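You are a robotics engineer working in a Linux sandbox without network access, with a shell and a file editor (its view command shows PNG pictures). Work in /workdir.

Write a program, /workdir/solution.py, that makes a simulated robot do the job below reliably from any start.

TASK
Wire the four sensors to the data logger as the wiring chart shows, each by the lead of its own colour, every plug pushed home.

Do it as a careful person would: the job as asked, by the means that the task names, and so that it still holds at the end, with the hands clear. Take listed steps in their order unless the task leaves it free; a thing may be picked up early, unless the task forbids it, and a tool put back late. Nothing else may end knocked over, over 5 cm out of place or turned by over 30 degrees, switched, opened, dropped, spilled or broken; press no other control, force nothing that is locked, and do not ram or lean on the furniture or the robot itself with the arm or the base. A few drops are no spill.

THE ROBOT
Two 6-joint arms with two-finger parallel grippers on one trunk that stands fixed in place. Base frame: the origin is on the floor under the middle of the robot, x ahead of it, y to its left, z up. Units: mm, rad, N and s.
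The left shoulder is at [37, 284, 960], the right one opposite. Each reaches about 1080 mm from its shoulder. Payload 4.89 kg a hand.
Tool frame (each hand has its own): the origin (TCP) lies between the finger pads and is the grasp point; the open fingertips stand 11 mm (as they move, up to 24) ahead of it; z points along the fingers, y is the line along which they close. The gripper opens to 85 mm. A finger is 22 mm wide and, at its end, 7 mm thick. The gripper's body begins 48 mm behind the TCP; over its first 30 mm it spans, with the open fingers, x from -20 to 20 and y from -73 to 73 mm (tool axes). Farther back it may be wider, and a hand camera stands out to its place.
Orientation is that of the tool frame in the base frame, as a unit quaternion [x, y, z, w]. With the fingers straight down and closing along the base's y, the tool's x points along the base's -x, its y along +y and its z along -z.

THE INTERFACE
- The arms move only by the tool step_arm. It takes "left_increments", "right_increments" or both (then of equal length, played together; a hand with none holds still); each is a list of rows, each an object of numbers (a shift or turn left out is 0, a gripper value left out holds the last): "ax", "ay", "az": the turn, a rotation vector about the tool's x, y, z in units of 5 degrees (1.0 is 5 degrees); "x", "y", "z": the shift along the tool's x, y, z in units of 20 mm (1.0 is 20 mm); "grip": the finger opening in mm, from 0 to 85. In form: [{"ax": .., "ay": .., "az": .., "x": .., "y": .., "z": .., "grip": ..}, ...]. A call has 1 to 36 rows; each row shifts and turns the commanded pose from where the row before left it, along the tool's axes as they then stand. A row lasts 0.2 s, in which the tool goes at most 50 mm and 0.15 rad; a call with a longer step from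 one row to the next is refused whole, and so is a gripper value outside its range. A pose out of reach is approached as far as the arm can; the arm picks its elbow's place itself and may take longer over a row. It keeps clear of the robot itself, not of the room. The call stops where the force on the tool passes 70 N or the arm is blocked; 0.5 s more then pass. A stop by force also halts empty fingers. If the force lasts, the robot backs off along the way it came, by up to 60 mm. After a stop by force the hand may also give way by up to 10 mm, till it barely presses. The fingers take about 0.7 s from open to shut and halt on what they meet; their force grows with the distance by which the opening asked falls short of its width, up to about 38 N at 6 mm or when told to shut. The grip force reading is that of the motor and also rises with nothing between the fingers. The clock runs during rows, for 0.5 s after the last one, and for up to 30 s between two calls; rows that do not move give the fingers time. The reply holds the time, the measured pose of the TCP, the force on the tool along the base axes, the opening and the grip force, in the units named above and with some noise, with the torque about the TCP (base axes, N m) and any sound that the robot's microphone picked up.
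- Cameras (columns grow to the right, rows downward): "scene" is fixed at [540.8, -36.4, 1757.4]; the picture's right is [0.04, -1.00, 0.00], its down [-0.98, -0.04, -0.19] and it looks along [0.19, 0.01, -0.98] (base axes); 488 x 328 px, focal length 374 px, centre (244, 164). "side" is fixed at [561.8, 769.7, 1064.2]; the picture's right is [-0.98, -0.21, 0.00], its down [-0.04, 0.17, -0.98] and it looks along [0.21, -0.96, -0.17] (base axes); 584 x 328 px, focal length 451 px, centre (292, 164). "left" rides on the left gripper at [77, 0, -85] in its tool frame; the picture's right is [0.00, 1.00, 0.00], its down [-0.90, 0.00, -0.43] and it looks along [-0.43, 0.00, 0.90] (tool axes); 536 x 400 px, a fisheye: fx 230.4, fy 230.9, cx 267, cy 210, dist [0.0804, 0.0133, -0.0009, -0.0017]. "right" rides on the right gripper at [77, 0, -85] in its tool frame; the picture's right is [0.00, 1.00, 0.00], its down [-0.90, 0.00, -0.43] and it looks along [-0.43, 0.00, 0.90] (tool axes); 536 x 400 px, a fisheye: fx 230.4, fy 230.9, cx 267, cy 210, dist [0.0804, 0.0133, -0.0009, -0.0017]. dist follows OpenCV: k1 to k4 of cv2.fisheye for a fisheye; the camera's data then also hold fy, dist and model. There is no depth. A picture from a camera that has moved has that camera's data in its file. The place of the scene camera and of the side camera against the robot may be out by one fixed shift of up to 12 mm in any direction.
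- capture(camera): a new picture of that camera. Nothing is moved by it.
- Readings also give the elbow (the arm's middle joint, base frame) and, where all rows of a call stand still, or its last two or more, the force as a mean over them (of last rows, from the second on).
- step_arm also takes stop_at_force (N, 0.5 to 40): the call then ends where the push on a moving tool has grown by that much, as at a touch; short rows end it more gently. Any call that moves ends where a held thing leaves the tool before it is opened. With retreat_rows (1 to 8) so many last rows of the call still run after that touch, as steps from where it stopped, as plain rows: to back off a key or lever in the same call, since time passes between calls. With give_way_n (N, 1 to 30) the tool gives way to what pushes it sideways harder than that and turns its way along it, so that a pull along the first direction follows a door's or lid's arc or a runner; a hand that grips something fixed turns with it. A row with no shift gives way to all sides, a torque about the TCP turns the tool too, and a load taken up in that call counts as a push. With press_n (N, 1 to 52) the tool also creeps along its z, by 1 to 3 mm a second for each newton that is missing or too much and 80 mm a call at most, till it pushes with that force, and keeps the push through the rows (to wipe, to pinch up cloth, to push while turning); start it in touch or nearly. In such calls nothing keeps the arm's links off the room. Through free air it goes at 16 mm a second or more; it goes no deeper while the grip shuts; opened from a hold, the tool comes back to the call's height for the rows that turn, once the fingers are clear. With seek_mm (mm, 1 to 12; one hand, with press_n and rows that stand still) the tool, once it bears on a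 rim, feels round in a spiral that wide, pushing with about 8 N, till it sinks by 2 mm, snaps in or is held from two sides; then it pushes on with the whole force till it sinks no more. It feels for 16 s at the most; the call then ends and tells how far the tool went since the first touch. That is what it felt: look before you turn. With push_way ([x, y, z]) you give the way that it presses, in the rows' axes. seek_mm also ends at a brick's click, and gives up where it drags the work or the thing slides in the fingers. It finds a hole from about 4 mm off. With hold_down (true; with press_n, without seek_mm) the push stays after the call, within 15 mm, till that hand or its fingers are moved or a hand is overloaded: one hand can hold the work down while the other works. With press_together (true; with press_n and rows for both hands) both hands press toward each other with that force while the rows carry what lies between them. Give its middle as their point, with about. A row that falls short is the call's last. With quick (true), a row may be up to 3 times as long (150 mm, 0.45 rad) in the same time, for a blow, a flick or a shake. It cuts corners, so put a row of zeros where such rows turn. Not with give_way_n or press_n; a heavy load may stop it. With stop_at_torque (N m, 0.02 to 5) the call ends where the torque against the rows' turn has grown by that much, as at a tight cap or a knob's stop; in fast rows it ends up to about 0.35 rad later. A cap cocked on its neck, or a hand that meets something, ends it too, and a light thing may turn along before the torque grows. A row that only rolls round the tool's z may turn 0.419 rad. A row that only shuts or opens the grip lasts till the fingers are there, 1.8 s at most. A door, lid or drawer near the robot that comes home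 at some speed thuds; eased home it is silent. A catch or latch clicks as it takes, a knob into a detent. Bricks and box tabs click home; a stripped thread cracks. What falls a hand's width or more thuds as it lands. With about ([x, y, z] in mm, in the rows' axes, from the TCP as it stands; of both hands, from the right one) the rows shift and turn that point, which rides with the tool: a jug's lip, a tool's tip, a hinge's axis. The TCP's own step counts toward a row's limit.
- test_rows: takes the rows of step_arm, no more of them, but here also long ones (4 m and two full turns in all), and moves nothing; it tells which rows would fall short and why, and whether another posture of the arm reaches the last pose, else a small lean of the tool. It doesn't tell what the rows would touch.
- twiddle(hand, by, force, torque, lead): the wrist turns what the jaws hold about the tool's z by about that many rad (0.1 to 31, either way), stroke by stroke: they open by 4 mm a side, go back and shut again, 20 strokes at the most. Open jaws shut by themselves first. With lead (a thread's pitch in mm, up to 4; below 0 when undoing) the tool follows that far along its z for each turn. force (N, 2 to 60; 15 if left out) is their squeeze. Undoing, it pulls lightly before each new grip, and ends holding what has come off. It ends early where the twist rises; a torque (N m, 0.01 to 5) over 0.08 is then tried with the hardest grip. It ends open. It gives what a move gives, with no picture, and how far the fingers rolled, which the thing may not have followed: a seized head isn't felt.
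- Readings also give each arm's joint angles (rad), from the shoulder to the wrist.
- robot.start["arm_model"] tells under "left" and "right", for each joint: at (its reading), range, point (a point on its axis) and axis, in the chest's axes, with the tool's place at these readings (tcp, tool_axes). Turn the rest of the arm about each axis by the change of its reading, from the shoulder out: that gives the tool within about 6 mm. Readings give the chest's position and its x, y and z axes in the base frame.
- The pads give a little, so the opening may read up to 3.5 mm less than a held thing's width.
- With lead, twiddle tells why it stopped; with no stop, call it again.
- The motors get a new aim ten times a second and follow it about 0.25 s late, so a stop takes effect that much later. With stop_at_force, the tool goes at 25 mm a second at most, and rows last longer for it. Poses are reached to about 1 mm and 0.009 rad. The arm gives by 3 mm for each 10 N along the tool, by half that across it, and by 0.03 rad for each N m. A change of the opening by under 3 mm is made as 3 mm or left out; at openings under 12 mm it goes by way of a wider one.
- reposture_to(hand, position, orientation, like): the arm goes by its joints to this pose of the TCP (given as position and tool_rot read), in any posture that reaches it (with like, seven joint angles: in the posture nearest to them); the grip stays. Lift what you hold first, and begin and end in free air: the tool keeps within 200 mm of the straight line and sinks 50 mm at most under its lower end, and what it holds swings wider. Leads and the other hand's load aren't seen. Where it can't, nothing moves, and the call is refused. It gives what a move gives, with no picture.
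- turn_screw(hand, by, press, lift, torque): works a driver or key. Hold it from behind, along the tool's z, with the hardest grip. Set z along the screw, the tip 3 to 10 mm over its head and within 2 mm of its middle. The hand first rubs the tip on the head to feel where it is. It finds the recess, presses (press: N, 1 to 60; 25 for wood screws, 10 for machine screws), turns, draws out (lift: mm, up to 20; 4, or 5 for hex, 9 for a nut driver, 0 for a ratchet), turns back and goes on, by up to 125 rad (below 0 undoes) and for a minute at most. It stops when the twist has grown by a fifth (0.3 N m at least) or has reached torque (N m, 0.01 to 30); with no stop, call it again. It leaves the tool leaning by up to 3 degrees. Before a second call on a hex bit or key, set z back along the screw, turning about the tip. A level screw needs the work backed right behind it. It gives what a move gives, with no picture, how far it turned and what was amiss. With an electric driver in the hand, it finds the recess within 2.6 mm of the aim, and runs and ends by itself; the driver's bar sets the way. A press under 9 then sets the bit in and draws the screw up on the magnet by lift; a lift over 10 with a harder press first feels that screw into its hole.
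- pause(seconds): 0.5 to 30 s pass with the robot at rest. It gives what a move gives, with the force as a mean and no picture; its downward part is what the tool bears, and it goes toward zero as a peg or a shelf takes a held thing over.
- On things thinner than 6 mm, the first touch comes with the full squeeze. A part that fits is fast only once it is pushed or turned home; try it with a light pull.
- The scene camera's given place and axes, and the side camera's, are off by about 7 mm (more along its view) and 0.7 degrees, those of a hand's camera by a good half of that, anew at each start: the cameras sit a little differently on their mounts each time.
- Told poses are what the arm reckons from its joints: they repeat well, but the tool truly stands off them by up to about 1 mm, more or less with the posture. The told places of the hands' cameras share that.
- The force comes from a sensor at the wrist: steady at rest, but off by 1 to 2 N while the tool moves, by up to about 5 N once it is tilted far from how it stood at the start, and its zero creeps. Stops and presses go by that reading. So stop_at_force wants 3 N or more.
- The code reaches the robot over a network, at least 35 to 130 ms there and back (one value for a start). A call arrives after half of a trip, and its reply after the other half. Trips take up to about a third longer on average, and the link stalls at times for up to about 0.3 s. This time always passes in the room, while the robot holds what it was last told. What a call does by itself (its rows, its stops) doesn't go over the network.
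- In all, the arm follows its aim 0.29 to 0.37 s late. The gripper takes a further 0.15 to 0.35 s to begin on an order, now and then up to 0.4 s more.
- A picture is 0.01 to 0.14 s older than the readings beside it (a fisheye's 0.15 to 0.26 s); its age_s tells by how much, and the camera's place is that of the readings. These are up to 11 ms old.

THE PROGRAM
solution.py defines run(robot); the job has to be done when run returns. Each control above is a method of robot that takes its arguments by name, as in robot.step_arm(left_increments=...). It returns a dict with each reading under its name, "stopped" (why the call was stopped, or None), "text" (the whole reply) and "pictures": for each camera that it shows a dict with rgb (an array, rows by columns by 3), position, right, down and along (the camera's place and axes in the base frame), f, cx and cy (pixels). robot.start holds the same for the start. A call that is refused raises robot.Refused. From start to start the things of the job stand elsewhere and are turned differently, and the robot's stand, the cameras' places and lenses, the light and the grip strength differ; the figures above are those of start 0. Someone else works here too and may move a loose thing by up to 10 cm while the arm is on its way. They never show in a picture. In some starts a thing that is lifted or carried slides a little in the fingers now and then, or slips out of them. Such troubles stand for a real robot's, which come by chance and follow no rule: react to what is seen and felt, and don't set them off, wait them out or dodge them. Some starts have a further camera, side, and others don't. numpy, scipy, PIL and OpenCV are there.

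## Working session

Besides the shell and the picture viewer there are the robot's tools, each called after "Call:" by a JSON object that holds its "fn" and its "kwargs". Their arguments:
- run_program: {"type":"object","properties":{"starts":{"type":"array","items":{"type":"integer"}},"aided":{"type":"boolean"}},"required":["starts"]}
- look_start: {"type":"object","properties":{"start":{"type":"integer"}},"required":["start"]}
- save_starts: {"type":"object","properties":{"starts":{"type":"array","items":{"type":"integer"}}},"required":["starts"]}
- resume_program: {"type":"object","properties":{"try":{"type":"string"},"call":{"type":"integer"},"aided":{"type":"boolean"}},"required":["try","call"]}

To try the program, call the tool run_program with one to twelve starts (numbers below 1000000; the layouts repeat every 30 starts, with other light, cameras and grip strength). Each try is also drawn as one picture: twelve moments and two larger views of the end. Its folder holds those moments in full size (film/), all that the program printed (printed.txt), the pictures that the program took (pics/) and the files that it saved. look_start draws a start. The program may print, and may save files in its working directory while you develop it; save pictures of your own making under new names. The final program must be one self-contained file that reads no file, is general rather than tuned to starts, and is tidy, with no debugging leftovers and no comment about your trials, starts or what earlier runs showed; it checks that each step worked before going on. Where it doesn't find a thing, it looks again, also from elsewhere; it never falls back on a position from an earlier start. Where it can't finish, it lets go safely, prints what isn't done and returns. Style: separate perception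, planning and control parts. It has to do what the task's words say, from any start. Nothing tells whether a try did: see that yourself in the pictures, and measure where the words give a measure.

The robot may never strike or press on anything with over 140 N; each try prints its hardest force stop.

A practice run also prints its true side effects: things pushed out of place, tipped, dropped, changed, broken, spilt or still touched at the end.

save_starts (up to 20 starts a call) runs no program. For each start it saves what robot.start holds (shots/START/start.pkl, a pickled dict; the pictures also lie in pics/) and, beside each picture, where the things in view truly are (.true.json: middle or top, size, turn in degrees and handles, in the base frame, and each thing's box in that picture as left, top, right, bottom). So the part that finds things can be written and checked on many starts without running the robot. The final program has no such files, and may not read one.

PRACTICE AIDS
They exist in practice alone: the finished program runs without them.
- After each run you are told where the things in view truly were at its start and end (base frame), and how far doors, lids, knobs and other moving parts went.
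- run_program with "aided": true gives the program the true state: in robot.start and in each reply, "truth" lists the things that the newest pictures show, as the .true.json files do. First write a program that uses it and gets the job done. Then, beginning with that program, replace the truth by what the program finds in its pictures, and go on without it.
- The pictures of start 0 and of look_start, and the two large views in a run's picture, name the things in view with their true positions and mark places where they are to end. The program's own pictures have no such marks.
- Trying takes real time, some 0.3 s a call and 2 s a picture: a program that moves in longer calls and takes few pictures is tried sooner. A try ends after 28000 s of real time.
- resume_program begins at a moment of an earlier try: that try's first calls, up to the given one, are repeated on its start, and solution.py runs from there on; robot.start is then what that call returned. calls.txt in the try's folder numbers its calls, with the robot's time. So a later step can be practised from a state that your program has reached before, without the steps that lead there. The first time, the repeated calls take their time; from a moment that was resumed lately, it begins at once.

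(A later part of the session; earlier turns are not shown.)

```bash
cd /workdir; cat src/50_space.py src/60_actions.py
```

```text
# =============================================================================
# Planning: reach and room
# =============================================================================

SHOULDER_AXIS = np.array([60.0, 420.0, 960.0])
ARM_SPAN, WRIST_ASIDE, WRIST_LINK, HAND_LENGTH = 805.0, 134.0, 100.0, 242.0
MOST_TWIST, MOST_HEADING = 165.0, 135.0


def spare_reach(hand, pose):
    """By how many mm the arm could stretch beyond this pose; negative if it can't take it."""
    wrist = pose.to_base([0.0, 0.0, -HAND_LENGTH]) - SHOULDER_AXIS * (1.0, SIDE[hand], 1.0)
    azimuth = heading_of(wrist) + SIDE[hand] * np.degrees(np.arcsin(WRIST_ASIDE / np.hypot(*wrist[:2])))
    sideways = level(azimuth + 90.0)
    link = unit(np.cross(pose.axes[:, 2], sideways))
    if -link @ pose.axes[:, 0] < np.cos(np.radians(MOST_TWIST)):
        return -1.0
    return ARM_SPAN - np.linalg.norm(wrist + SIDE[hand] * WRIST_ASIDE * sideways - WRIST_LINK * link)


@lru_cache(maxsize=None)
def hand_points(opening):
    """Points along the edges of the hand, in the tool frame."""
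    points = []
    for part in finger_parts(opening) + PALM + CAMERA_AND_WRIST:
        spacing = 5.0 if part[:, 2].max() > -60 else 14.0
        faces = part[spatial.ConvexHull(part).simplices]
        for start, end in zip(faces.reshape(-1, 3), np.roll(faces, 1, axis=1).reshape(-1, 3)):
            points.append(np.linspace(start, end, int(np.linalg.norm(end - start) / spacing) + 2))
    return np.unique(np.round(np.vstack(points), 1), axis=0)


@dataclass
class Rig:
    """The equipment: its frame on the bench, its sockets and those of them that hold a plug."""
    frame: Pose
    sockets: dict
    filled: dict

    @property
    def inward(self):
        return self.frame.axes[:, 0]

    def plug_in(self, name, colour, gap=0.0):
        return Plug(colour, self.sockets[name] - (COLLAR_FRONT + gap) * self.inward, self.inward)

    def sensor_box(self, colour):
        place = self.frame.to_local(self.sockets[colour])[1]
        return np.array([0.0, place - 31.0, 0.0]), np.array([65.0, place + 31.0, 76.0])

    def boxes(self):
        """The logger, the chart behind it, and the sensors with what stands on them."""
        sensors = [self.sensor_box(colour) for colour in COLOURS]
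        towers = [(low + (12.0, 5.0, 0.0), high + (0.0, -5.0, 130.0)) for low, high in sensors]
        return [((0, -108, 0), (90, 108, 110)), ((110, -600, 0), (500, 600, 280))] + sensors + towers

    def room(self, pose, opening, but=None):
        """The least distance of the hand from the equipment and from the plugs in it, but for one socket's."""
        points = pose.to_base(hand_points(round(opening)))
        local = self.frame.to_local(points)
        near = local[:, 0] > -70.0
        distances = [np.array([30.0]), local[hand_points(round(opening))[:, 2] < -40.0, 2] - 14.0]
        distances += [box_distance(local[near], *box) for box in self.boxes()]
        distances += [segment_distance(points[near], *self.plug_in(name, colour).at([PLUG_REAR + 5, BODY_FRONT]))
                      - PLUG_RADIUS for name, colour in self.filled.items() if name != but]
        return np.concatenate(distances).min()


def poses_between(start, goal, step):
    """Poses along a straight line, turned through heading, pitch and roll so that the wrist never winds up."""
    first, last = tool_angles(start.axes), tool_angles(goal.axes)
    count = int(max(1, np.ceil(np.linalg.norm(goal.position - start.position) / step),
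                    np.ceil(np.abs(last - first).sum() / min(7.5, step / 2.5 + 1.0))))
    return [Pose(start.position + share * (goal.position - start.position), tool_axes(*(first + share * (last - first))))
            for share in np.arange(1, count + 1) / count]


def plan_route(rig, hand, start, goal, opening, height):
    """Waypoints that cross at `height` over the bench and clear of the equipment: the best of a few ways."""
    def drawn_back(pose, distance):
        depth, _, above = rig.frame.to_local(pose.position)
        return pose.shifted(min(0.0, -distance - depth) * rig.inward + max(0.0, height - above) * UP)

    def margin(route):
        poses = [pose for a, b in zip([start] + route, route) for pose in poses_between(a, b, 25.0)]
        return min(min(rig.room(pose, opening) - room_wanted, spare_reach(hand, pose) + 5.0) for pose in poses)

    room_wanted = min(12.0, rig.room(start, opening) - 1.0, rig.room(goal, opening) - 1.0)
    routes = []
    for distance in (0.0, 60.0, 100.0, 150.0, 200.0):
        routes.append([drawn_back(start, distance), drawn_back(goal, distance), goal])
        if margin(routes[-1]) >= 0.0:
            return routes[-1]
    return max(routes, key=margin)


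def lens_pose(frame, lens, heading, pitch, roll=0.0):
    """The pose of a hand whose camera is at a place in the bench frame."""
    axes = frame.axes @ tool_axes(heading, pitch, roll)
    return Pose(frame.to_base(lens) - axes @ LENS_PLACE, axes)


# =============================================================================
# Planning: what to do with which plug
# =============================================================================

PAD_HALF, FINGER_THICKNESS = 11.0, 7.0
HOVER, RELEASE_OPENING, READY_GAP, READY_RISE = 45.0, 22.0, 75.0, 25.0
ON_BODY, ON_NECK = 0.0, -37.0
PITCHES = (10.0, 15.0, 20.0, 25.0, 30.0, 35.0)
TURNS_AND_OPENINGS = ((0.0, 20.0), (0.0, 27.0), (12.0, 25.0), (-12.0, 25.0), (24.0, 31.0), (-24.0, 31.0))
CLEAN = 3.0


@dataclass(frozen=True)
class Grasp:
    """How a hand takes a lying plug: `turn` is its heading against the plug's, `along` the place of its pads."""
    hand: str
    pitch: float
    roll: float
    turn: float
    opening: float
    along: float = ON_BODY

    def pose(self, plug, bench):
        """The open hand round the plug, with its lowest corner on the bench."""
        heading, roll = heading_of(plug.axis) + self.turn, np.radians(self.roll)
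        axes, centre = tool_axes(heading, self.pitch, self.roll), plug.at(self.along)
        depth = (centre[2] - bench - (self.opening / 2 + FINGER_THICKNESS) * abs(np.sin(roll))) / np.cos(roll)
        edge = (centre - PAD_HALF * np.cos(np.radians(self.pitch)) * level(heading)
                + depth * (np.sin(roll) * level(heading + 90.0) - np.cos(roll) * UP))
        return Pose(edge - axes @ [PAD_HALF, 0.0, fingertip(self.opening)], axes)

    def holds(self, plug, pose):
        """The plug in the tool frame once the pads, shut at this pose, have turned it straight."""
        centre, axis = pose.to_local(plug.at(self.along)) * (1, 0, 1), unit(plug.axis @ pose.axes * (1, 0, 1))
        return Plug(plug.colour, centre - self.along * axis, axis)


@dataclass(frozen=True)
class Action:
    """Wire a plug into a socket, or move or slide it to a better place; the target is the socket's name or a Plug."""
    kind: str
    plug: Plug
    grasp: Grasp
    target: object


def holding_pose(held, goal, roll=0.0):
    """The pose of a hand that holds a plug so as to bring it to the goal, rolled about the plug."""
    pitch = np.degrees(np.arctan2(held.axis[2], -held.axis[0]))
    heading = heading_of(goal.axis)
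    if abs(pitch) > 90.0:
        pitch, heading = wrap(pitch + 180.0), heading + 180.0
    axes = tool_axes(heading, pitch, roll)
    return Pose(goal.middle - axes @ held.middle, axes)


def backed_off(pose, distance):
    return pose.shifted(-distance * pose.axes[:, 2])


def ready_offset(rig, name):
    """From a socket to where the held plug is looked at: never in front of a sensor of its own colour."""
    aside = -48.0 * np.sign(rig.frame.to_local(rig.sockets[name])[1]) if name in COLOURS else 0.0
    return rig.frame.axes @ (-READY_GAP, aside, READY_RISE)


def plan_insertion(rig, hand, held, name):
    """The cost of pushing a held plug into a socket and the pose at its end, or None."""
    best = None
    for roll in (0.0, 8.0, -8.0, 16.0, -16.0, 24.0, -24.0, 32.0, -32.0):
        cost = abs(roll) / 12.0
        if best is not None and cost >= best[0]:
            break
        pose = holding_pose(held, rig.plug_in(name, held.colour), roll)
        spare = min(spare_reach(hand, pose.shifted(5.0 * rig.inward)), spare_reach(hand, backed_off(pose, HOVER)))
        room = min(rig.room(backed_off(pose, back), RELEASE_OPENING, but=name) for back in (0, 15)) if spare > 0 else 0
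        cost += max(0.0, 30.0 - spare) / 20.0 + max(0.0, 6.0 - room) / 3.0
        if room > 2.0 and (best is None or cost < best[0]):
            best = (cost, pose)
    return best


class Planner:
    """Chooses the next action from one look at the bench."""

    def __init__(self, rig, scene, chance):
        self.rig, self.scene, self.chance = rig, scene, chance
        self.bench = rig.frame.position[2]
        self.insertions = {}

    def next_lead(self, open_sockets):
        """A lead that is half wired, else the one whose cord will hang farthest from the other plugs."""
        def merit(colour):
            if len(open_sockets[colour]) == 1:
                return np.inf
            sockets = np.array([self.rig.sockets[name] for name in open_sockets[colour]])
            hanging = sockets - (CORD_LENGTH - np.linalg.norm(sockets[0] - sockets[1])) / 4 * self.rig.inward
            return min((np.linalg.norm((hanging - plug.middle)[:, :2], axis=1).min()
                        for plug in self.scene.plugs if plug.colour != colour), default=0.0)

        return sorted((colour for colour in open_sockets if self.scene.plugs_of(colour)), key=merit, reverse=True)

    def plan(self, colour, sockets, may_wire):
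        """The best action on a lead: wiring a plug if that can be done cleanly, else making that possible."""
        plugs = self.scene.plugs_of(colour)[:len(sockets)]
        options = [self._wire(plug, name, plugs) for plug in plugs for name in sockets if may_wire]
        if not any(options):
            options = [option for plug in plugs for option in (self._move(plug, sockets), self._slide(plug))]
        return min(filter(None, options), key=lambda option: option[0], default=(None, None))[1]

    def refuge(self, hand, held, carried, lying):
        """Where to lay a plug that is in the hand: `carried` is where it is, `lying` where it was taken from."""
        found = self._first_fit(hand, held, self._spots(lying, carried, 0.0))
        return found and found[1]

    def _clutter(self, plug):
        """Points, with their radii, of the cords and the other plugs around a plug."""
        along = np.arange(PLUG_REAR + 2, PIN_TIP, 3.0)
        radii = np.where((along > BODY_REAR + 4) & (along < COLLAR_FRONT - 4), PLUG_RADIUS, 3.5)
        others = [other for other in self.scene.plugs if other is not plug]
        cords = np.vstack([points[segment_distance(points, *plug.at([-65.0, 0.0])) > 8.0]
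                           if colour == plug.colour else points for colour, points in self.scene.cords.items()])
        return (cords[np.linalg.norm(cords - plug.middle, axis=1) < 90.0],
                np.reshape([other.at(along) for other in others], (-1, 3)), np.tile(radii, len(others)))

    def _grasps(self, plug, grasps):
        """Those of the grasps that can be made, as (cost, grasp), the cheapest first."""
        cords, others, radii = self._clutter(plug)
        rated = []
        for grasp in grasps:
            pose = grasp.pose(plug, self.bench)
            spare = min(spare_reach(grasp.hand, pose), spare_reach(grasp.hand, backed_off(pose, HOVER)))
            if spare < 0 or abs(wrap(heading_of(plug.axis) + grasp.turn)) > MOST_HEADING:
                continue
            width = grasp.opening / 2 + FINGER_THICKNESS
            swept = ((-PAD_HALF, -width, -60.0), (PAD_HALF, width, fingertip(grasp.opening)))
            to_cords = box_distance(pose.to_local(cords), *swept)
            to_plugs = (box_distance(pose.to_local(others), *swept) - radii).min(initial=10.0)
            cost = (min(0.5 * (to_cords < -0.5).sum(), 6.0) + min(0.04 * (to_cords < 3.0).sum(), 0.6)
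                    + 0.3 * max(0.0, 3.0 - to_plugs) + (4.0 if to_plugs < -2.0 else 0.0)
                    + abs(grasp.pitch - 20.0) / 25.0 + abs(grasp.roll) / 7.0 + abs((grasp.turn + 90) % 180 - 90) / 24.0
                    + (0.3 if grasp.opening < 24.0 else 0.0) + (1.5 if grasp.along == ON_NECK else 0.0)
                    + max(0.0, 25.0 - spare) / 30.0 + self.chance())
            rated.append((cost, grasp, pose))
        for cost, grasp, pose in sorted(rated, key=lambda entry: entry[0]):
            if min(self.rig.room(backed_off(pose, back), grasp.opening) for back in (0.0, 20.0, HOVER)) > 2.0:
                yield cost, grasp

    def _insertion(self, hand, pitch, name):
        """The cost of putting a plug, taken at this pitch, into a socket; None if that can't be done."""
        if (hand, pitch, name) not in self.insertions:
            lying = Plug("", PLUG_RADIUS * UP, AHEAD)
            grasp = Grasp(hand, pitch, 0.0, 0.0, RELEASE_OPENING)
            found = plan_insertion(self.rig, hand, grasp.holds(lying, grasp.pose(lying, 0.0)), name)
            self.insertions[hand, pitch, name] = found and found[0]
        return self.insertions[hand, pitch, name]

    def _wire(self, plug, name, lead):
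        grasps = [Grasp(hand, pitch, roll, turn, opening) for hand in HANDS for pitch in PITCHES
                  if self._insertion(hand, pitch, name) is not None
                  for roll in (0.0, 6.0, -6.0) for turn, opening in TURNS_AND_OPENINGS]
        best = None
        for cost, grasp in self._grasps(plug, grasps):
            if cost > (CLEAN if best is None else min(CLEAN, best[0])):
                break
            cost += self._insertion(grasp.hand, grasp.pitch, name)
            if best is None or cost < best[0]:
                best = (cost, grasp)
        if best is None:
            return None
        cost = best[0] - self.rig.frame.to_local(plug.middle)[0] / 60.0
        for twin in lead:
            if twin is not plug:
                cost += abs(np.linalg.norm(twin.middle - self.rig.sockets[name]) - 170.0) / 40.0
        return cost, Action("wire", plug, best[1], name)

    def _spots(self, plug, start, least_way):
        """Places where the plug could be laid, coming from `start`, as (cost, plug there), the cheapest first."""
        anchors = [self.rig.sockets[name] - 40.0 * self.rig.inward
                   for name, colour in self.rig.filled.items() if colour == plug.colour]
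        tail = anchors[0] - 100.0 * self.rig.inward if anchors else start.at(-150.0)
        others = np.reshape([other.at([-20.0, 0.0, 20.0]) for other in self.scene.plugs if other is not plug], (-1, 3))
        cords = {colour: points[::3] for colour, points in self.scene.cords.items()}
        spots = []
        for depth, across, heading in itertools.product((-175, -150, -125, -100, -75), range(-240, 241, 30),
                                                        range(-90, 91, 30)):
            spot = Plug(plug.colour, self.rig.frame.to_base([depth, across, PLUG_RADIUS]),
                        self.rig.frame.axes @ level(heading))
            way = np.linalg.norm(spot.middle - start.middle)
            if way < least_way or any(np.linalg.norm(spot.at(PLUG_REAR) - a) > 0.8 * CORD_LENGTH for a in anchors):
                continue
            stretch = spot.at([-25.0, 15.0])
            crowd = sum((0.3 if colour == plug.colour else 1.0) * (segment_distance(points, *stretch) < 26.0).sum()
                        for colour, points in cords.items())
            bend = abs(wrap(heading_of(spot.axis) - heading_of(spot.middle - tail)))
            cost = (min(crowd / 4.0, 5.0) + 3.0 * (segment_distance(others, *stretch) < 36.0).any() + way / 150.0
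                    + (bend / 70.0) ** 2 + abs(heading) / 150.0 + abs(depth + 115.0) / 100.0 + self.chance())
            spots.append((cost, spot))
        return sorted(spots, key=lambda entry: entry[0])

    def _first_fit(self, hand, held, spots):
        """The first of the rated spots at which the hand can lay the held plug."""
        for cost, spot in spots:
            pose = holding_pose(held, spot)
            if (abs(tool_angles(pose.axes)[0]) <= MOST_HEADING and self.rig.room(pose, RELEASE_OPENING) > 8.0
                    and min(spare_reach(hand, pose), spare_reach(hand, pose.shifted(70.0 * UP))) > 5.0):
                return cost, spot
        return None

    def _move(self, plug, sockets):
        grasps = [Grasp(hand, pitch, roll, way + turn, opening, along)
                  for hand in HANDS for pitch in (10.0, 20.0, 30.0) for way in (0.0, 180.0)
                  for turn, opening in TURNS_AND_OPENINGS
                  for along, roll in ((ON_BODY, 0.0), (ON_BODY, 9.0), (ON_BODY, -9.0), (ON_NECK, 0.0))]
        spots = [(cost, spot) for cost, spot in self._spots(plug, plug, 40.0) if any(
            spare_reach(hand, backed_off(Grasp(hand, pitch, 0.0, 0.0, 27.0).pose(spot, self.bench), HOVER)) > 25.0
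            for hand in HANDS for pitch in PITCHES[1:-1:2] for name in sockets
            if self._insertion(hand, pitch, name) is not None)]
        best, tried = None, set()
        for cost, grasp in self._grasps(plug, grasps):
            family = (grasp.hand, grasp.pitch, abs(grasp.turn) > 90.0)
            if not spots or best is not None and cost + spots[0][0] >= best[0]:
                break
            if family in tried:
                continue
            tried.add(family)
            found = self._first_fit(grasp.hand, grasp.holds(plug, grasp.pose(plug, self.bench)), spots)
            if found and (best is None or cost + found[0] < best[0]):
                best = (cost + found[0], Action("move", plug, grasp, found[1]))
        return best

    def _slide(self, plug):
        """Draw a plug away from the front faces between the fingers of a hand that leans away from them."""
        depth = self.rig.frame.to_local(plug.middle)[0]
        if depth < -55.0:
            return None
        goal = replace(plug, middle=plug.middle + (-75.0 - depth) * self.rig.inward)
        grasps = [Grasp(hand, pitch, roll * np.sign(level(heading_of(plug.axis) + way + 90) @ self.rig.inward),
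                        way + turn, opening)
                  for hand in HANDS for pitch in (8.0, 16.0, 24.0) for way in (0.0, 180.0)
                  for roll in (14.0, 18.0, 22.0, 26.0, 30.0, 34.0) for turn, opening in TURNS_AND_OPENINGS[:4]]
        return next(((cost, Action("slide", plug, grasp, goal)) for cost, grasp in self._grasps(plug, grasps)), None)
```

```bash
cd /workdir; cat src/70_arms.py src/75_inspect.py src/80_worker.py src/90_job.py
```

```text
# =============================================================================
# Control: the arms
# =============================================================================

ROW_SHIFT, ROW_TURN, MOST_ROWS = 20.0, 5.0, 36
WIDE_OPEN = 85.0


def row_between(start, goal):
    shift = start.to_local(goal.position) / ROW_SHIFT
    turn = Rotation.from_matrix(start.axes.T @ goal.axes).as_rotvec(degrees=True) / ROW_TURN
    return dict(zip(("x", "y", "z", "ax", "ay", "az"), map(float, [*shift, *turn])))


class Arms:
    """Moves the hands, keeps the latest readings and takes pictures."""

    def __init__(self, robot):
        self.robot = robot
        self.reading = dict(robot.start)
        self.mounts = {hand: np.zeros(6) for hand in HANDS}
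        self.sounds = []

    def pose(self, hand):
        return Pose(np.array(self.reading[f"{hand}_position"], float),
                    Rotation.from_quat(self.reading[f"{hand}_tool_rot"]).as_matrix())

    def opening(self, hand):
        return float(self.reading[f"{hand}_opening"])

    def heard(self, sound):
        return any(sound in line for line in self.sounds)

    def step(self, rows, **options):
        """Play the rows of one or both hands; tells why the robot stopped early, if it did."""
        self.reading.update(self.robot.step_arm(**{f"{hand}_increments": r for hand, r in rows.items()}, **options))
        self.sounds += [line for line in self.reading["text"].splitlines() if line.startswith("heard")]
        return self.reading["stopped"]

    def follow(self, routes, step=40.0, grip=None, settle=2, **options):
        """Take one or both hands through their waypoints, `step` mm a row, and let them settle."""
        rows = {}
        for hand, route in routes.items():
            poses = [self.pose(hand)]
            for waypoint in route:
                poses += poses_between(poses[-1], waypoint, step)
            rows[hand] = [row_between(a, b) for a, b in zip(poses, poses[1:])]
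            if grip is not None:
                rows[hand][0]["grip"] = float(grip)
        count = max(map(len, rows.values())) + settle
        rows = {hand: r + [{}] * (count - len(r)) for hand, r in rows.items()}
        for first in range(0, count, MOST_ROWS):
            stopped = self.step({hand: r[first:first + MOST_ROWS] for hand, r in rows.items()}, **options)
            if stopped:
                return stopped
        return None

    def go(self, hand, *route, **options):
        return self.follow({hand: route}, **options)

    def place_exactly(self, hand, goal, tolerance=0.45):
        for _ in range(3):
            if np.linalg.norm(self.pose(hand).position - goal.position) < tolerance:
                break
            self.go(hand, goal, step=10.0, settle=1)

    def grip(self, hand, opening):
        self.step({hand: [{"grip": float(opening)}, {}]})
        return self.opening(hand)

    def look(self, hand):
        reply = self.robot.capture(camera=hand)
        return View(reply["pictures"][hand], self.pose(hand), self.opening(hand), self.mounts[hand])


# =============================================================================
# Control: getting to know the equipment
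# =============================================================================

# Views are (place of the lens in the bench frame, heading, pitch, roll) for the left hand; the right mirrors them.
SOCKET_VIEWS = (((-195, 40, 120), 0, 45, 0), ((-155, 60, 150), 0, 14, 0), ((-165, 0, 105), 35, 40, 0),
                ((-175, 130, 120), 0, 35, -25), ((-180, 200, 85), 0, 47, 0), ((-160, 250, 105), -38, 38, 0))
CHART_VIEWS = (((-110, 10, 175), 0, 72, 0), ((-60, 60, 215), -8, 66, 0), ((-60, -30, 215), 8, 66, 0))
FIRST_LOOKS = ((620.0, 150.0, 960.0), (660.0, 190.0, 1000.0), (580.0, 120.0, 990.0))


class Trouble(Exception):
    """A step did not work out."""


def other_hand(hand):
    return HANDS[1 - HANDS.index(hand)]


def view_pose(frame, hand, view, shift=(0.0, 0.0, 0.0)):
    lens, heading, pitch, roll = view
    side = SIDE[hand]
    return lens_pose(frame, np.add(lens, shift) * (1, side, 1), side * heading, pitch, side * roll)


def parked(frame, hand):
    return Pose(np.array([520.0, SIDE[hand] * 380.0, frame.position[2] + 280.0]), tool_axes(0.0, 20.0))


def must(stopped):
    if stopped:
        raise Trouble(f"a move was stopped ({stopped})")


def find_equipment(arms):
    """The bench frame and the sensors' places along it, to about a centimetre."""
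    for x, y, z in FIRST_LOOKS:
        must(arms.follow({hand: [Pose(np.array([x, SIDE[hand] * y, z]), tool_axes(0.0, 30.0))] for hand in HANDS}))
        views = [arms.look(hand) for hand in HANDS]
        height = find_bench_height(views)
        row = height and find_sensor_row(views, height)
        if row:
            return row
    raise Trouble("the sensors were not found")


def look_in_turn(arms, frame, views, shift=(0.0, 0.0, 0.0)):
    """Each hand takes these views while the other keeps out of the way."""
    taken = []
    for hand in HANDS:
        must(arms.go(other_hand(hand), parked(frame, other_hand(hand))))
        for view in views:
            must(arms.go(hand, view_pose(frame, hand, view, shift)))
            taken.append((hand, arms.look(hand)))
    return taken


def measure_sockets(arms, frame, places):
    """The rig with all its sockets; this also calibrates the hand cameras."""
    taken = []
    for shift in ((0.0, 0.0, 0.0), (-15.0, 20.0, 10.0), (-10.0, -20.0, 20.0)):
        taken += look_in_turn(arms, frame, SOCKET_VIEWS, shift)
        channels = next((found for _, view in taken if (found := find_channels(view, frame)) is not None), None)
        if channels is None:
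            continue
        depth, _, height = frame.to_local(channels.mean(axis=0))
        sockets = dict(enumerate(channels, 1))
        sockets.update({colour: frame.to_base([depth, place, height]) for colour, place in places.items()})
        for within in (14.0, 8.0, 4.0):
            sightings = [Sighting(hand, view, name, view.project(ring)) for hand, view in taken for name in sockets
                         if (ring := find_ring(view, frame, sockets[name], within)) is not None]
            heading, sockets, mounts, misfit = calibrate(sightings, frame, sockets)
            for hand, view in taken:
                view.camera = view.corrected(mounts[hand])
        if misfit < 0.35 and all(sum(s.socket == name for s in sightings) >= 2 for name in sockets):
            arms.mounts = mounts
            middle = np.mean([sockets[channel] for channel in range(1, CHANNELS + 1)], axis=0)
            return Rig(bench_frame(middle - SOCKET_HEIGHT * UP, heading), sockets, {})
    raise Trouble("the sockets were not found")


def read_wiring(arms, frame):
    """The channel of each colour, read from the chart until the readings leave no doubt."""
    evidence = np.zeros((len(COLOURS), CHANNELS))
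    for view in CHART_VIEWS:
        for _, picture in look_in_turn(arms, frame, [view]):
            fits = read_chart(picture, frame)
            if fits is not None and fits.max(axis=1).min() > 0.8:
                evidence -= np.log(1.0 - fits ** 2)
        channels, ranked = evidence.argmax(axis=1) + 1, np.sort(evidence, axis=1)
        if (ranked[:, -1] - ranked[:, -2]).min() > 1.0 and len(set(channels)) == len(COLOURS):
            return dict(zip(COLOURS, map(int, channels)))
    raise Trouble("the wiring chart could not be read")


# =============================================================================
# Control: handling the plugs
# =============================================================================

BENCH_VIEWS = (((-215, 115, 220), 0, 14, 0), ((-135, 215, 200), -50, 15, 0))
TRAVEL_OPENING, CAGE_OPENING, CROSSING_HEIGHT = 38.0, 16.0, 105.0
TOUCH_FORCE, SNAG_FORCE, PUSH_FORCES = 4.0, 8.0, (22.0, 36.0, 50.0)


class Worker:
    """Carries out actions with one hand while the other is parked."""

    def __init__(self, arms, rig):
        self.arms, self.rig = arms, rig
        self.bench = rig.frame.position[2]
        self.held = None

    def look(self, hand):
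        """A picture in which the sensors are marked, since they have the colours of their leads."""
        view = self.arms.look(hand)
        for colour in COLOURS:
            corners = self.rig.frame.to_base(box_corners(*zip(*self.rig.sensor_box(colour))))
            view.backdrop[colour] = outline_mask(view, [corners], 1)
        return view

    def travel(self, hand, goal, step=35.0, **options):
        opening = max(self.arms.opening(hand), options.get("grip", 0.0))
        route = plan_route(self.rig, hand, self.arms.pose(hand), goal, opening, CROSSING_HEIGHT)
        must(self.arms.go(hand, *route, step=step, **options))

    def look_over(self, views):
        """Pictures of the bench by both hands; the hand that is nearer the middle moves first."""
        for hand in sorted(HANDS, key=lambda hand: SIDE[hand] * self.rig.frame.to_local(self.arms.pose(hand).position)[1]):
            self.travel(hand, view_pose(self.rig.frame, hand, views[0]), grip=TRAVEL_OPENING)
        pictures = [self.look(hand) for hand in HANDS]
        for view in views[1:]:
            must(self.arms.follow({hand: [view_pose(self.rig.frame, hand, view)] for hand in HANDS}))
            pictures += [self.look(hand) for hand in HANDS]
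        return pictures

    def perform(self, action, planner):
        """Carry out an action. If it fails, a plug that is still held is laid where the planner says."""
        hand = action.grasp.hand
        self.travel(other_hand(hand), parked(self.rig.frame, other_hand(hand)))
        try:
            {"wire": self.wire, "move": self.move, "slide": self.slide}[action.kind](hand, action)
        except Trouble:
            if self.held is not None:
                spot = planner.refuge(hand, self.held, self.held.in_base(self.arms.pose(hand)), action.plug)
                if spot is not None:
                    self.lay_down(hand, spot)
            raise
        finally:
            self.withdraw(hand)

    def withdraw(self, hand):
        """Let go, and draw the fingers back if they are down among the plugs."""
        self.held = None
        if self.arms.opening(hand) < RELEASE_OPENING - 4.0:
            self.arms.grip(hand, RELEASE_OPENING)
        pose = self.arms.pose(hand)
        if pose.position[2] < self.bench + 80.0:
            self.arms.go(hand, backed_off(pose, HOVER), step=15.0)

    def touch_down(self, hand, pose):
        """Lower the hand until it touches; tells how far above the pose that was."""
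        if not self.arms.go(hand, pose.shifted(5.0 * UP), step=5.0, settle=1, stop_at_force=TOUCH_FORCE):
            self.arms.go(hand, pose.shifted(-5.0 * UP), step=1.2, settle=0, stop_at_force=TOUCH_FORCE)
        touched = self.arms.pose(hand)
        self.arms.go(hand, touched.shifted(0.9 * UP), settle=1)
        return touched.position[2] - pose.position[2]

    def close_in(self, hand, plug, grasp):
        """Look at the plug from close by and set the open fingers round it.

        Returns the plug as it lies now and how far above the bench the fingers came to rest.
        """
        self.travel(hand, backed_off(grasp.pose(plug, self.bench), HOVER), grip=grasp.opening)
        seen, mismatch = fit_plug([self.look(hand)], plug, spread=(5.0, 5.0, 0.1, 12.0, 0.3))
        if mismatch > 0.35 or np.linalg.norm(seen.middle - plug.middle) > 7.0:
            raise Trouble("the plug is not where it was")
        pose = grasp.pose(seen, self.bench)
        self.arms.go(hand, backed_off(pose, 25.0), step=12.0, settle=1)
        return seen, self.touch_down(hand, pose)

    def pick(self, hand, plug, grasp, firmly):
        """Take a plug. To hold it firmly, the pads must close on its body and on nothing else."""
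        plug, raised = self.close_in(hand, plug, grasp)
        if raised > (2.6 if firmly else 7.0):
            raise Trouble("the fingers came down on something")
        felt = replace(plug, middle=plug.middle + min(raised, 1.5) * UP)
        width = self.arms.grip(hand, 0.0)
        if not (10.5 < width < 15.0 if firmly else width > 1.0):
            raise Trouble("the fingers did not close on the plug")
        self.held = grasp.holds(felt, self.arms.pose(hand))

    def carry(self, hand, goal):
        """Bring the held plug to a pose of the hand, stopping if its cord catches."""
        width = self.arms.opening(hand)
        try:
            self.travel(hand, goal, step=20.0, stop_at_force=SNAG_FORCE)
        finally:
            if self.arms.opening(hand) < 0.5 * width:
                self.held = None
                raise Trouble("the plug slipped out")

    def lay_down(self, hand, spot):
        pose = holding_pose(self.held, spot)
        self.carry(hand, pose.shifted(20.0 * UP))
        self.touch_down(hand, pose)

    def see_in_hand(self, hand):
        """Find how the plug now sits in the hand."""
        pose = self.arms.pose(hand)
        seen, mismatch = fit_plug([self.look(hand)], self.held.in_base(pose), spread=(3.0, 0.3, 0.15, 1.0, 0.6))
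        seen = seen.in_local(pose)
        if mismatch > 0.3 or np.linalg.norm(seen.middle - self.held.middle) > 4.0:
            raise Trouble("the plug has slid in the fingers")
        self.held = seen

    def insertion_pose(self, hand, name):
        found = plan_insertion(self.rig, hand, self.held, name)
        if found is None:
            raise Trouble("the socket can't be reached with this hold")
        return found[1]

    def push_home(self, hand, pose):
        """Push the plug in until it clicks, harder if need be; `pose` is where the hand should then be."""
        inward = self.rig.inward
        self.arms.sounds.clear()
        self.arms.go(hand, pose.shifted(1.0 * inward), step=2.0, settle=0, stop_at_force=5.0)
        for force in PUSH_FORCES:
            now = self.arms.pose(hand)
            seek = {"seek_mm": 4.0} if (pose.position - now.position) @ inward > 5.0 else {}
            self.arms.step({hand: [{}] * 5}, press_n=force, push_way=list(inward @ now.axes), **seek)
            if self.arms.heard("snap"):
                return
        self.arms.go(hand, self.arms.pose(hand).shifted(-25.0 * inward), step=5.0)
        raise Trouble("the plug did not click home")

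    def wire(self, hand, action):
        name, inward = action.target, self.rig.inward
        self.pick(hand, action.plug, action.grasp, firmly=True)
        self.carry(hand, self.insertion_pose(hand, name).shifted(ready_offset(self.rig, name)))
        self.see_in_hand(hand)
        pose = self.insertion_pose(hand, name)
        before = pose.shifted((COLLAR_FRONT - PIN_TIP - 6.0) * inward)
        must(self.arms.go(hand, before.shifted(-30.0 * inward + 10.0 * UP), before.shifted(-10.0 * inward), before,
                          step=5.0, stop_at_force=SNAG_FORCE))
        self.arms.place_exactly(hand, before)
        self.push_home(hand, pose)
        self.rig.filled[name] = action.plug.colour

    def move(self, hand, action):
        self.pick(hand, action.plug, action.grasp, firmly=False)
        self.lay_down(hand, action.target)

    def slide(self, hand, action):
        plug, _ = self.close_in(hand, action.plug, action.grasp)
        self.arms.grip(hand, CAGE_OPENING)
        self.arms.go(hand, self.arms.pose(hand).shifted(-6.0 * UP), step=1.2, settle=0, stop_at_force=TOUCH_FORCE)
        start = self.arms.pose(hand).shifted(0.7 * UP)
        self.arms.go(hand, start, start.shifted(action.target.middle - action.plug.middle), step=5.0,
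                     stop_at_force=SNAG_FORCE)
        self.arms.go(hand, self.arms.pose(hand).shifted(3.0 * UP), grip=30.0, settle=4)


# =============================================================================
# The job
# =============================================================================

MOST_ACTIONS = 20


def survey(worker):
    """Look over the bench; sockets whose plug has gone count as open again."""
    rig, frame = worker.rig, worker.rig.frame
    views = worker.look_over(BENCH_VIEWS)
    bench = Grid.around(frame.to_base([-150.0, 0.0, 0.0]), -frame.axes[:, 0], -frame.axes[:, 1], 320, 860, 1.0)
    plugs = [settled(plug, frame) for plug in find_plugs(views, frame, bench)]
    for name, colour in list(rig.filled.items()):
        if plug_gap(views, colour, rig.sockets[name], rig.inward) is None:
            del rig.filled[name]
    return Scene(plugs, find_all_cords(views, rig, plugs))


def find_all_cords(views, rig, plugs):
    frame = rig.frame
    region = Grid.around(frame.to_base([-132.0, 0.0, 0.0]), -frame.axes[:, 0], -frame.axes[:, 1], 260, 800, 2.0)
    seated = [rig.plug_in(name, colour) for name, colour in rig.filled.items()]
    return find_cords(views, region, plugs + seated)


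def settled(plug, frame):
    """The plug laid flat on the bench, unless it clearly rests on something."""
    height = frame.to_local(plug.middle)[2] - PLUG_RADIUS
    if height > 2.0:
        return plug
    return Plug(plug.colour, plug.middle - height * UP, level(heading_of(plug.axis)))


def wire_all(worker, wiring):
    rig, random = worker.rig, np.random.default_rng(0)
    failures = dict.fromkeys(COLOURS, 0)
    for _ in range(MOST_ACTIONS):
        scene = survey(worker)
        open_sockets = {colour: names for colour in COLOURS
                        if (names := [name for name in (wiring[colour], colour) if name not in rig.filled])}
        if not open_sockets:
            return
        doubt = 0.3 * max(failures.values())
        planner = Planner(rig, scene, lambda: doubt * random.random())
        actions = (planner.plan(colour, open_sockets[colour], may_wire=failures[colour] % 3 != 2)
                   for colour in planner.next_lead(open_sockets))
        action = next(filter(None, actions), None)
        if action is None:
            raise Trouble("no way was found to take the remaining plugs")
        try:
            worker.perform(action, planner)
            failures[action.plug.colour] = 0
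        except Trouble as trouble:
            failures[action.plug.colour] += 1


def run(robot):
    arms = Arms(robot)
    frame, places = find_equipment(arms)
    rig = measure_sockets(arms, frame, places)
    wiring = read_wiring(arms, rig.frame)
    worker = Worker(arms, rig)
    try:
        wire_all(worker, wiring)
    except Trouble as trouble:
        print(trouble)
    for hand in HANDS:
        worker.travel(hand, parked(rig.frame, hand))
    print("filled", len(rig.filled))
```

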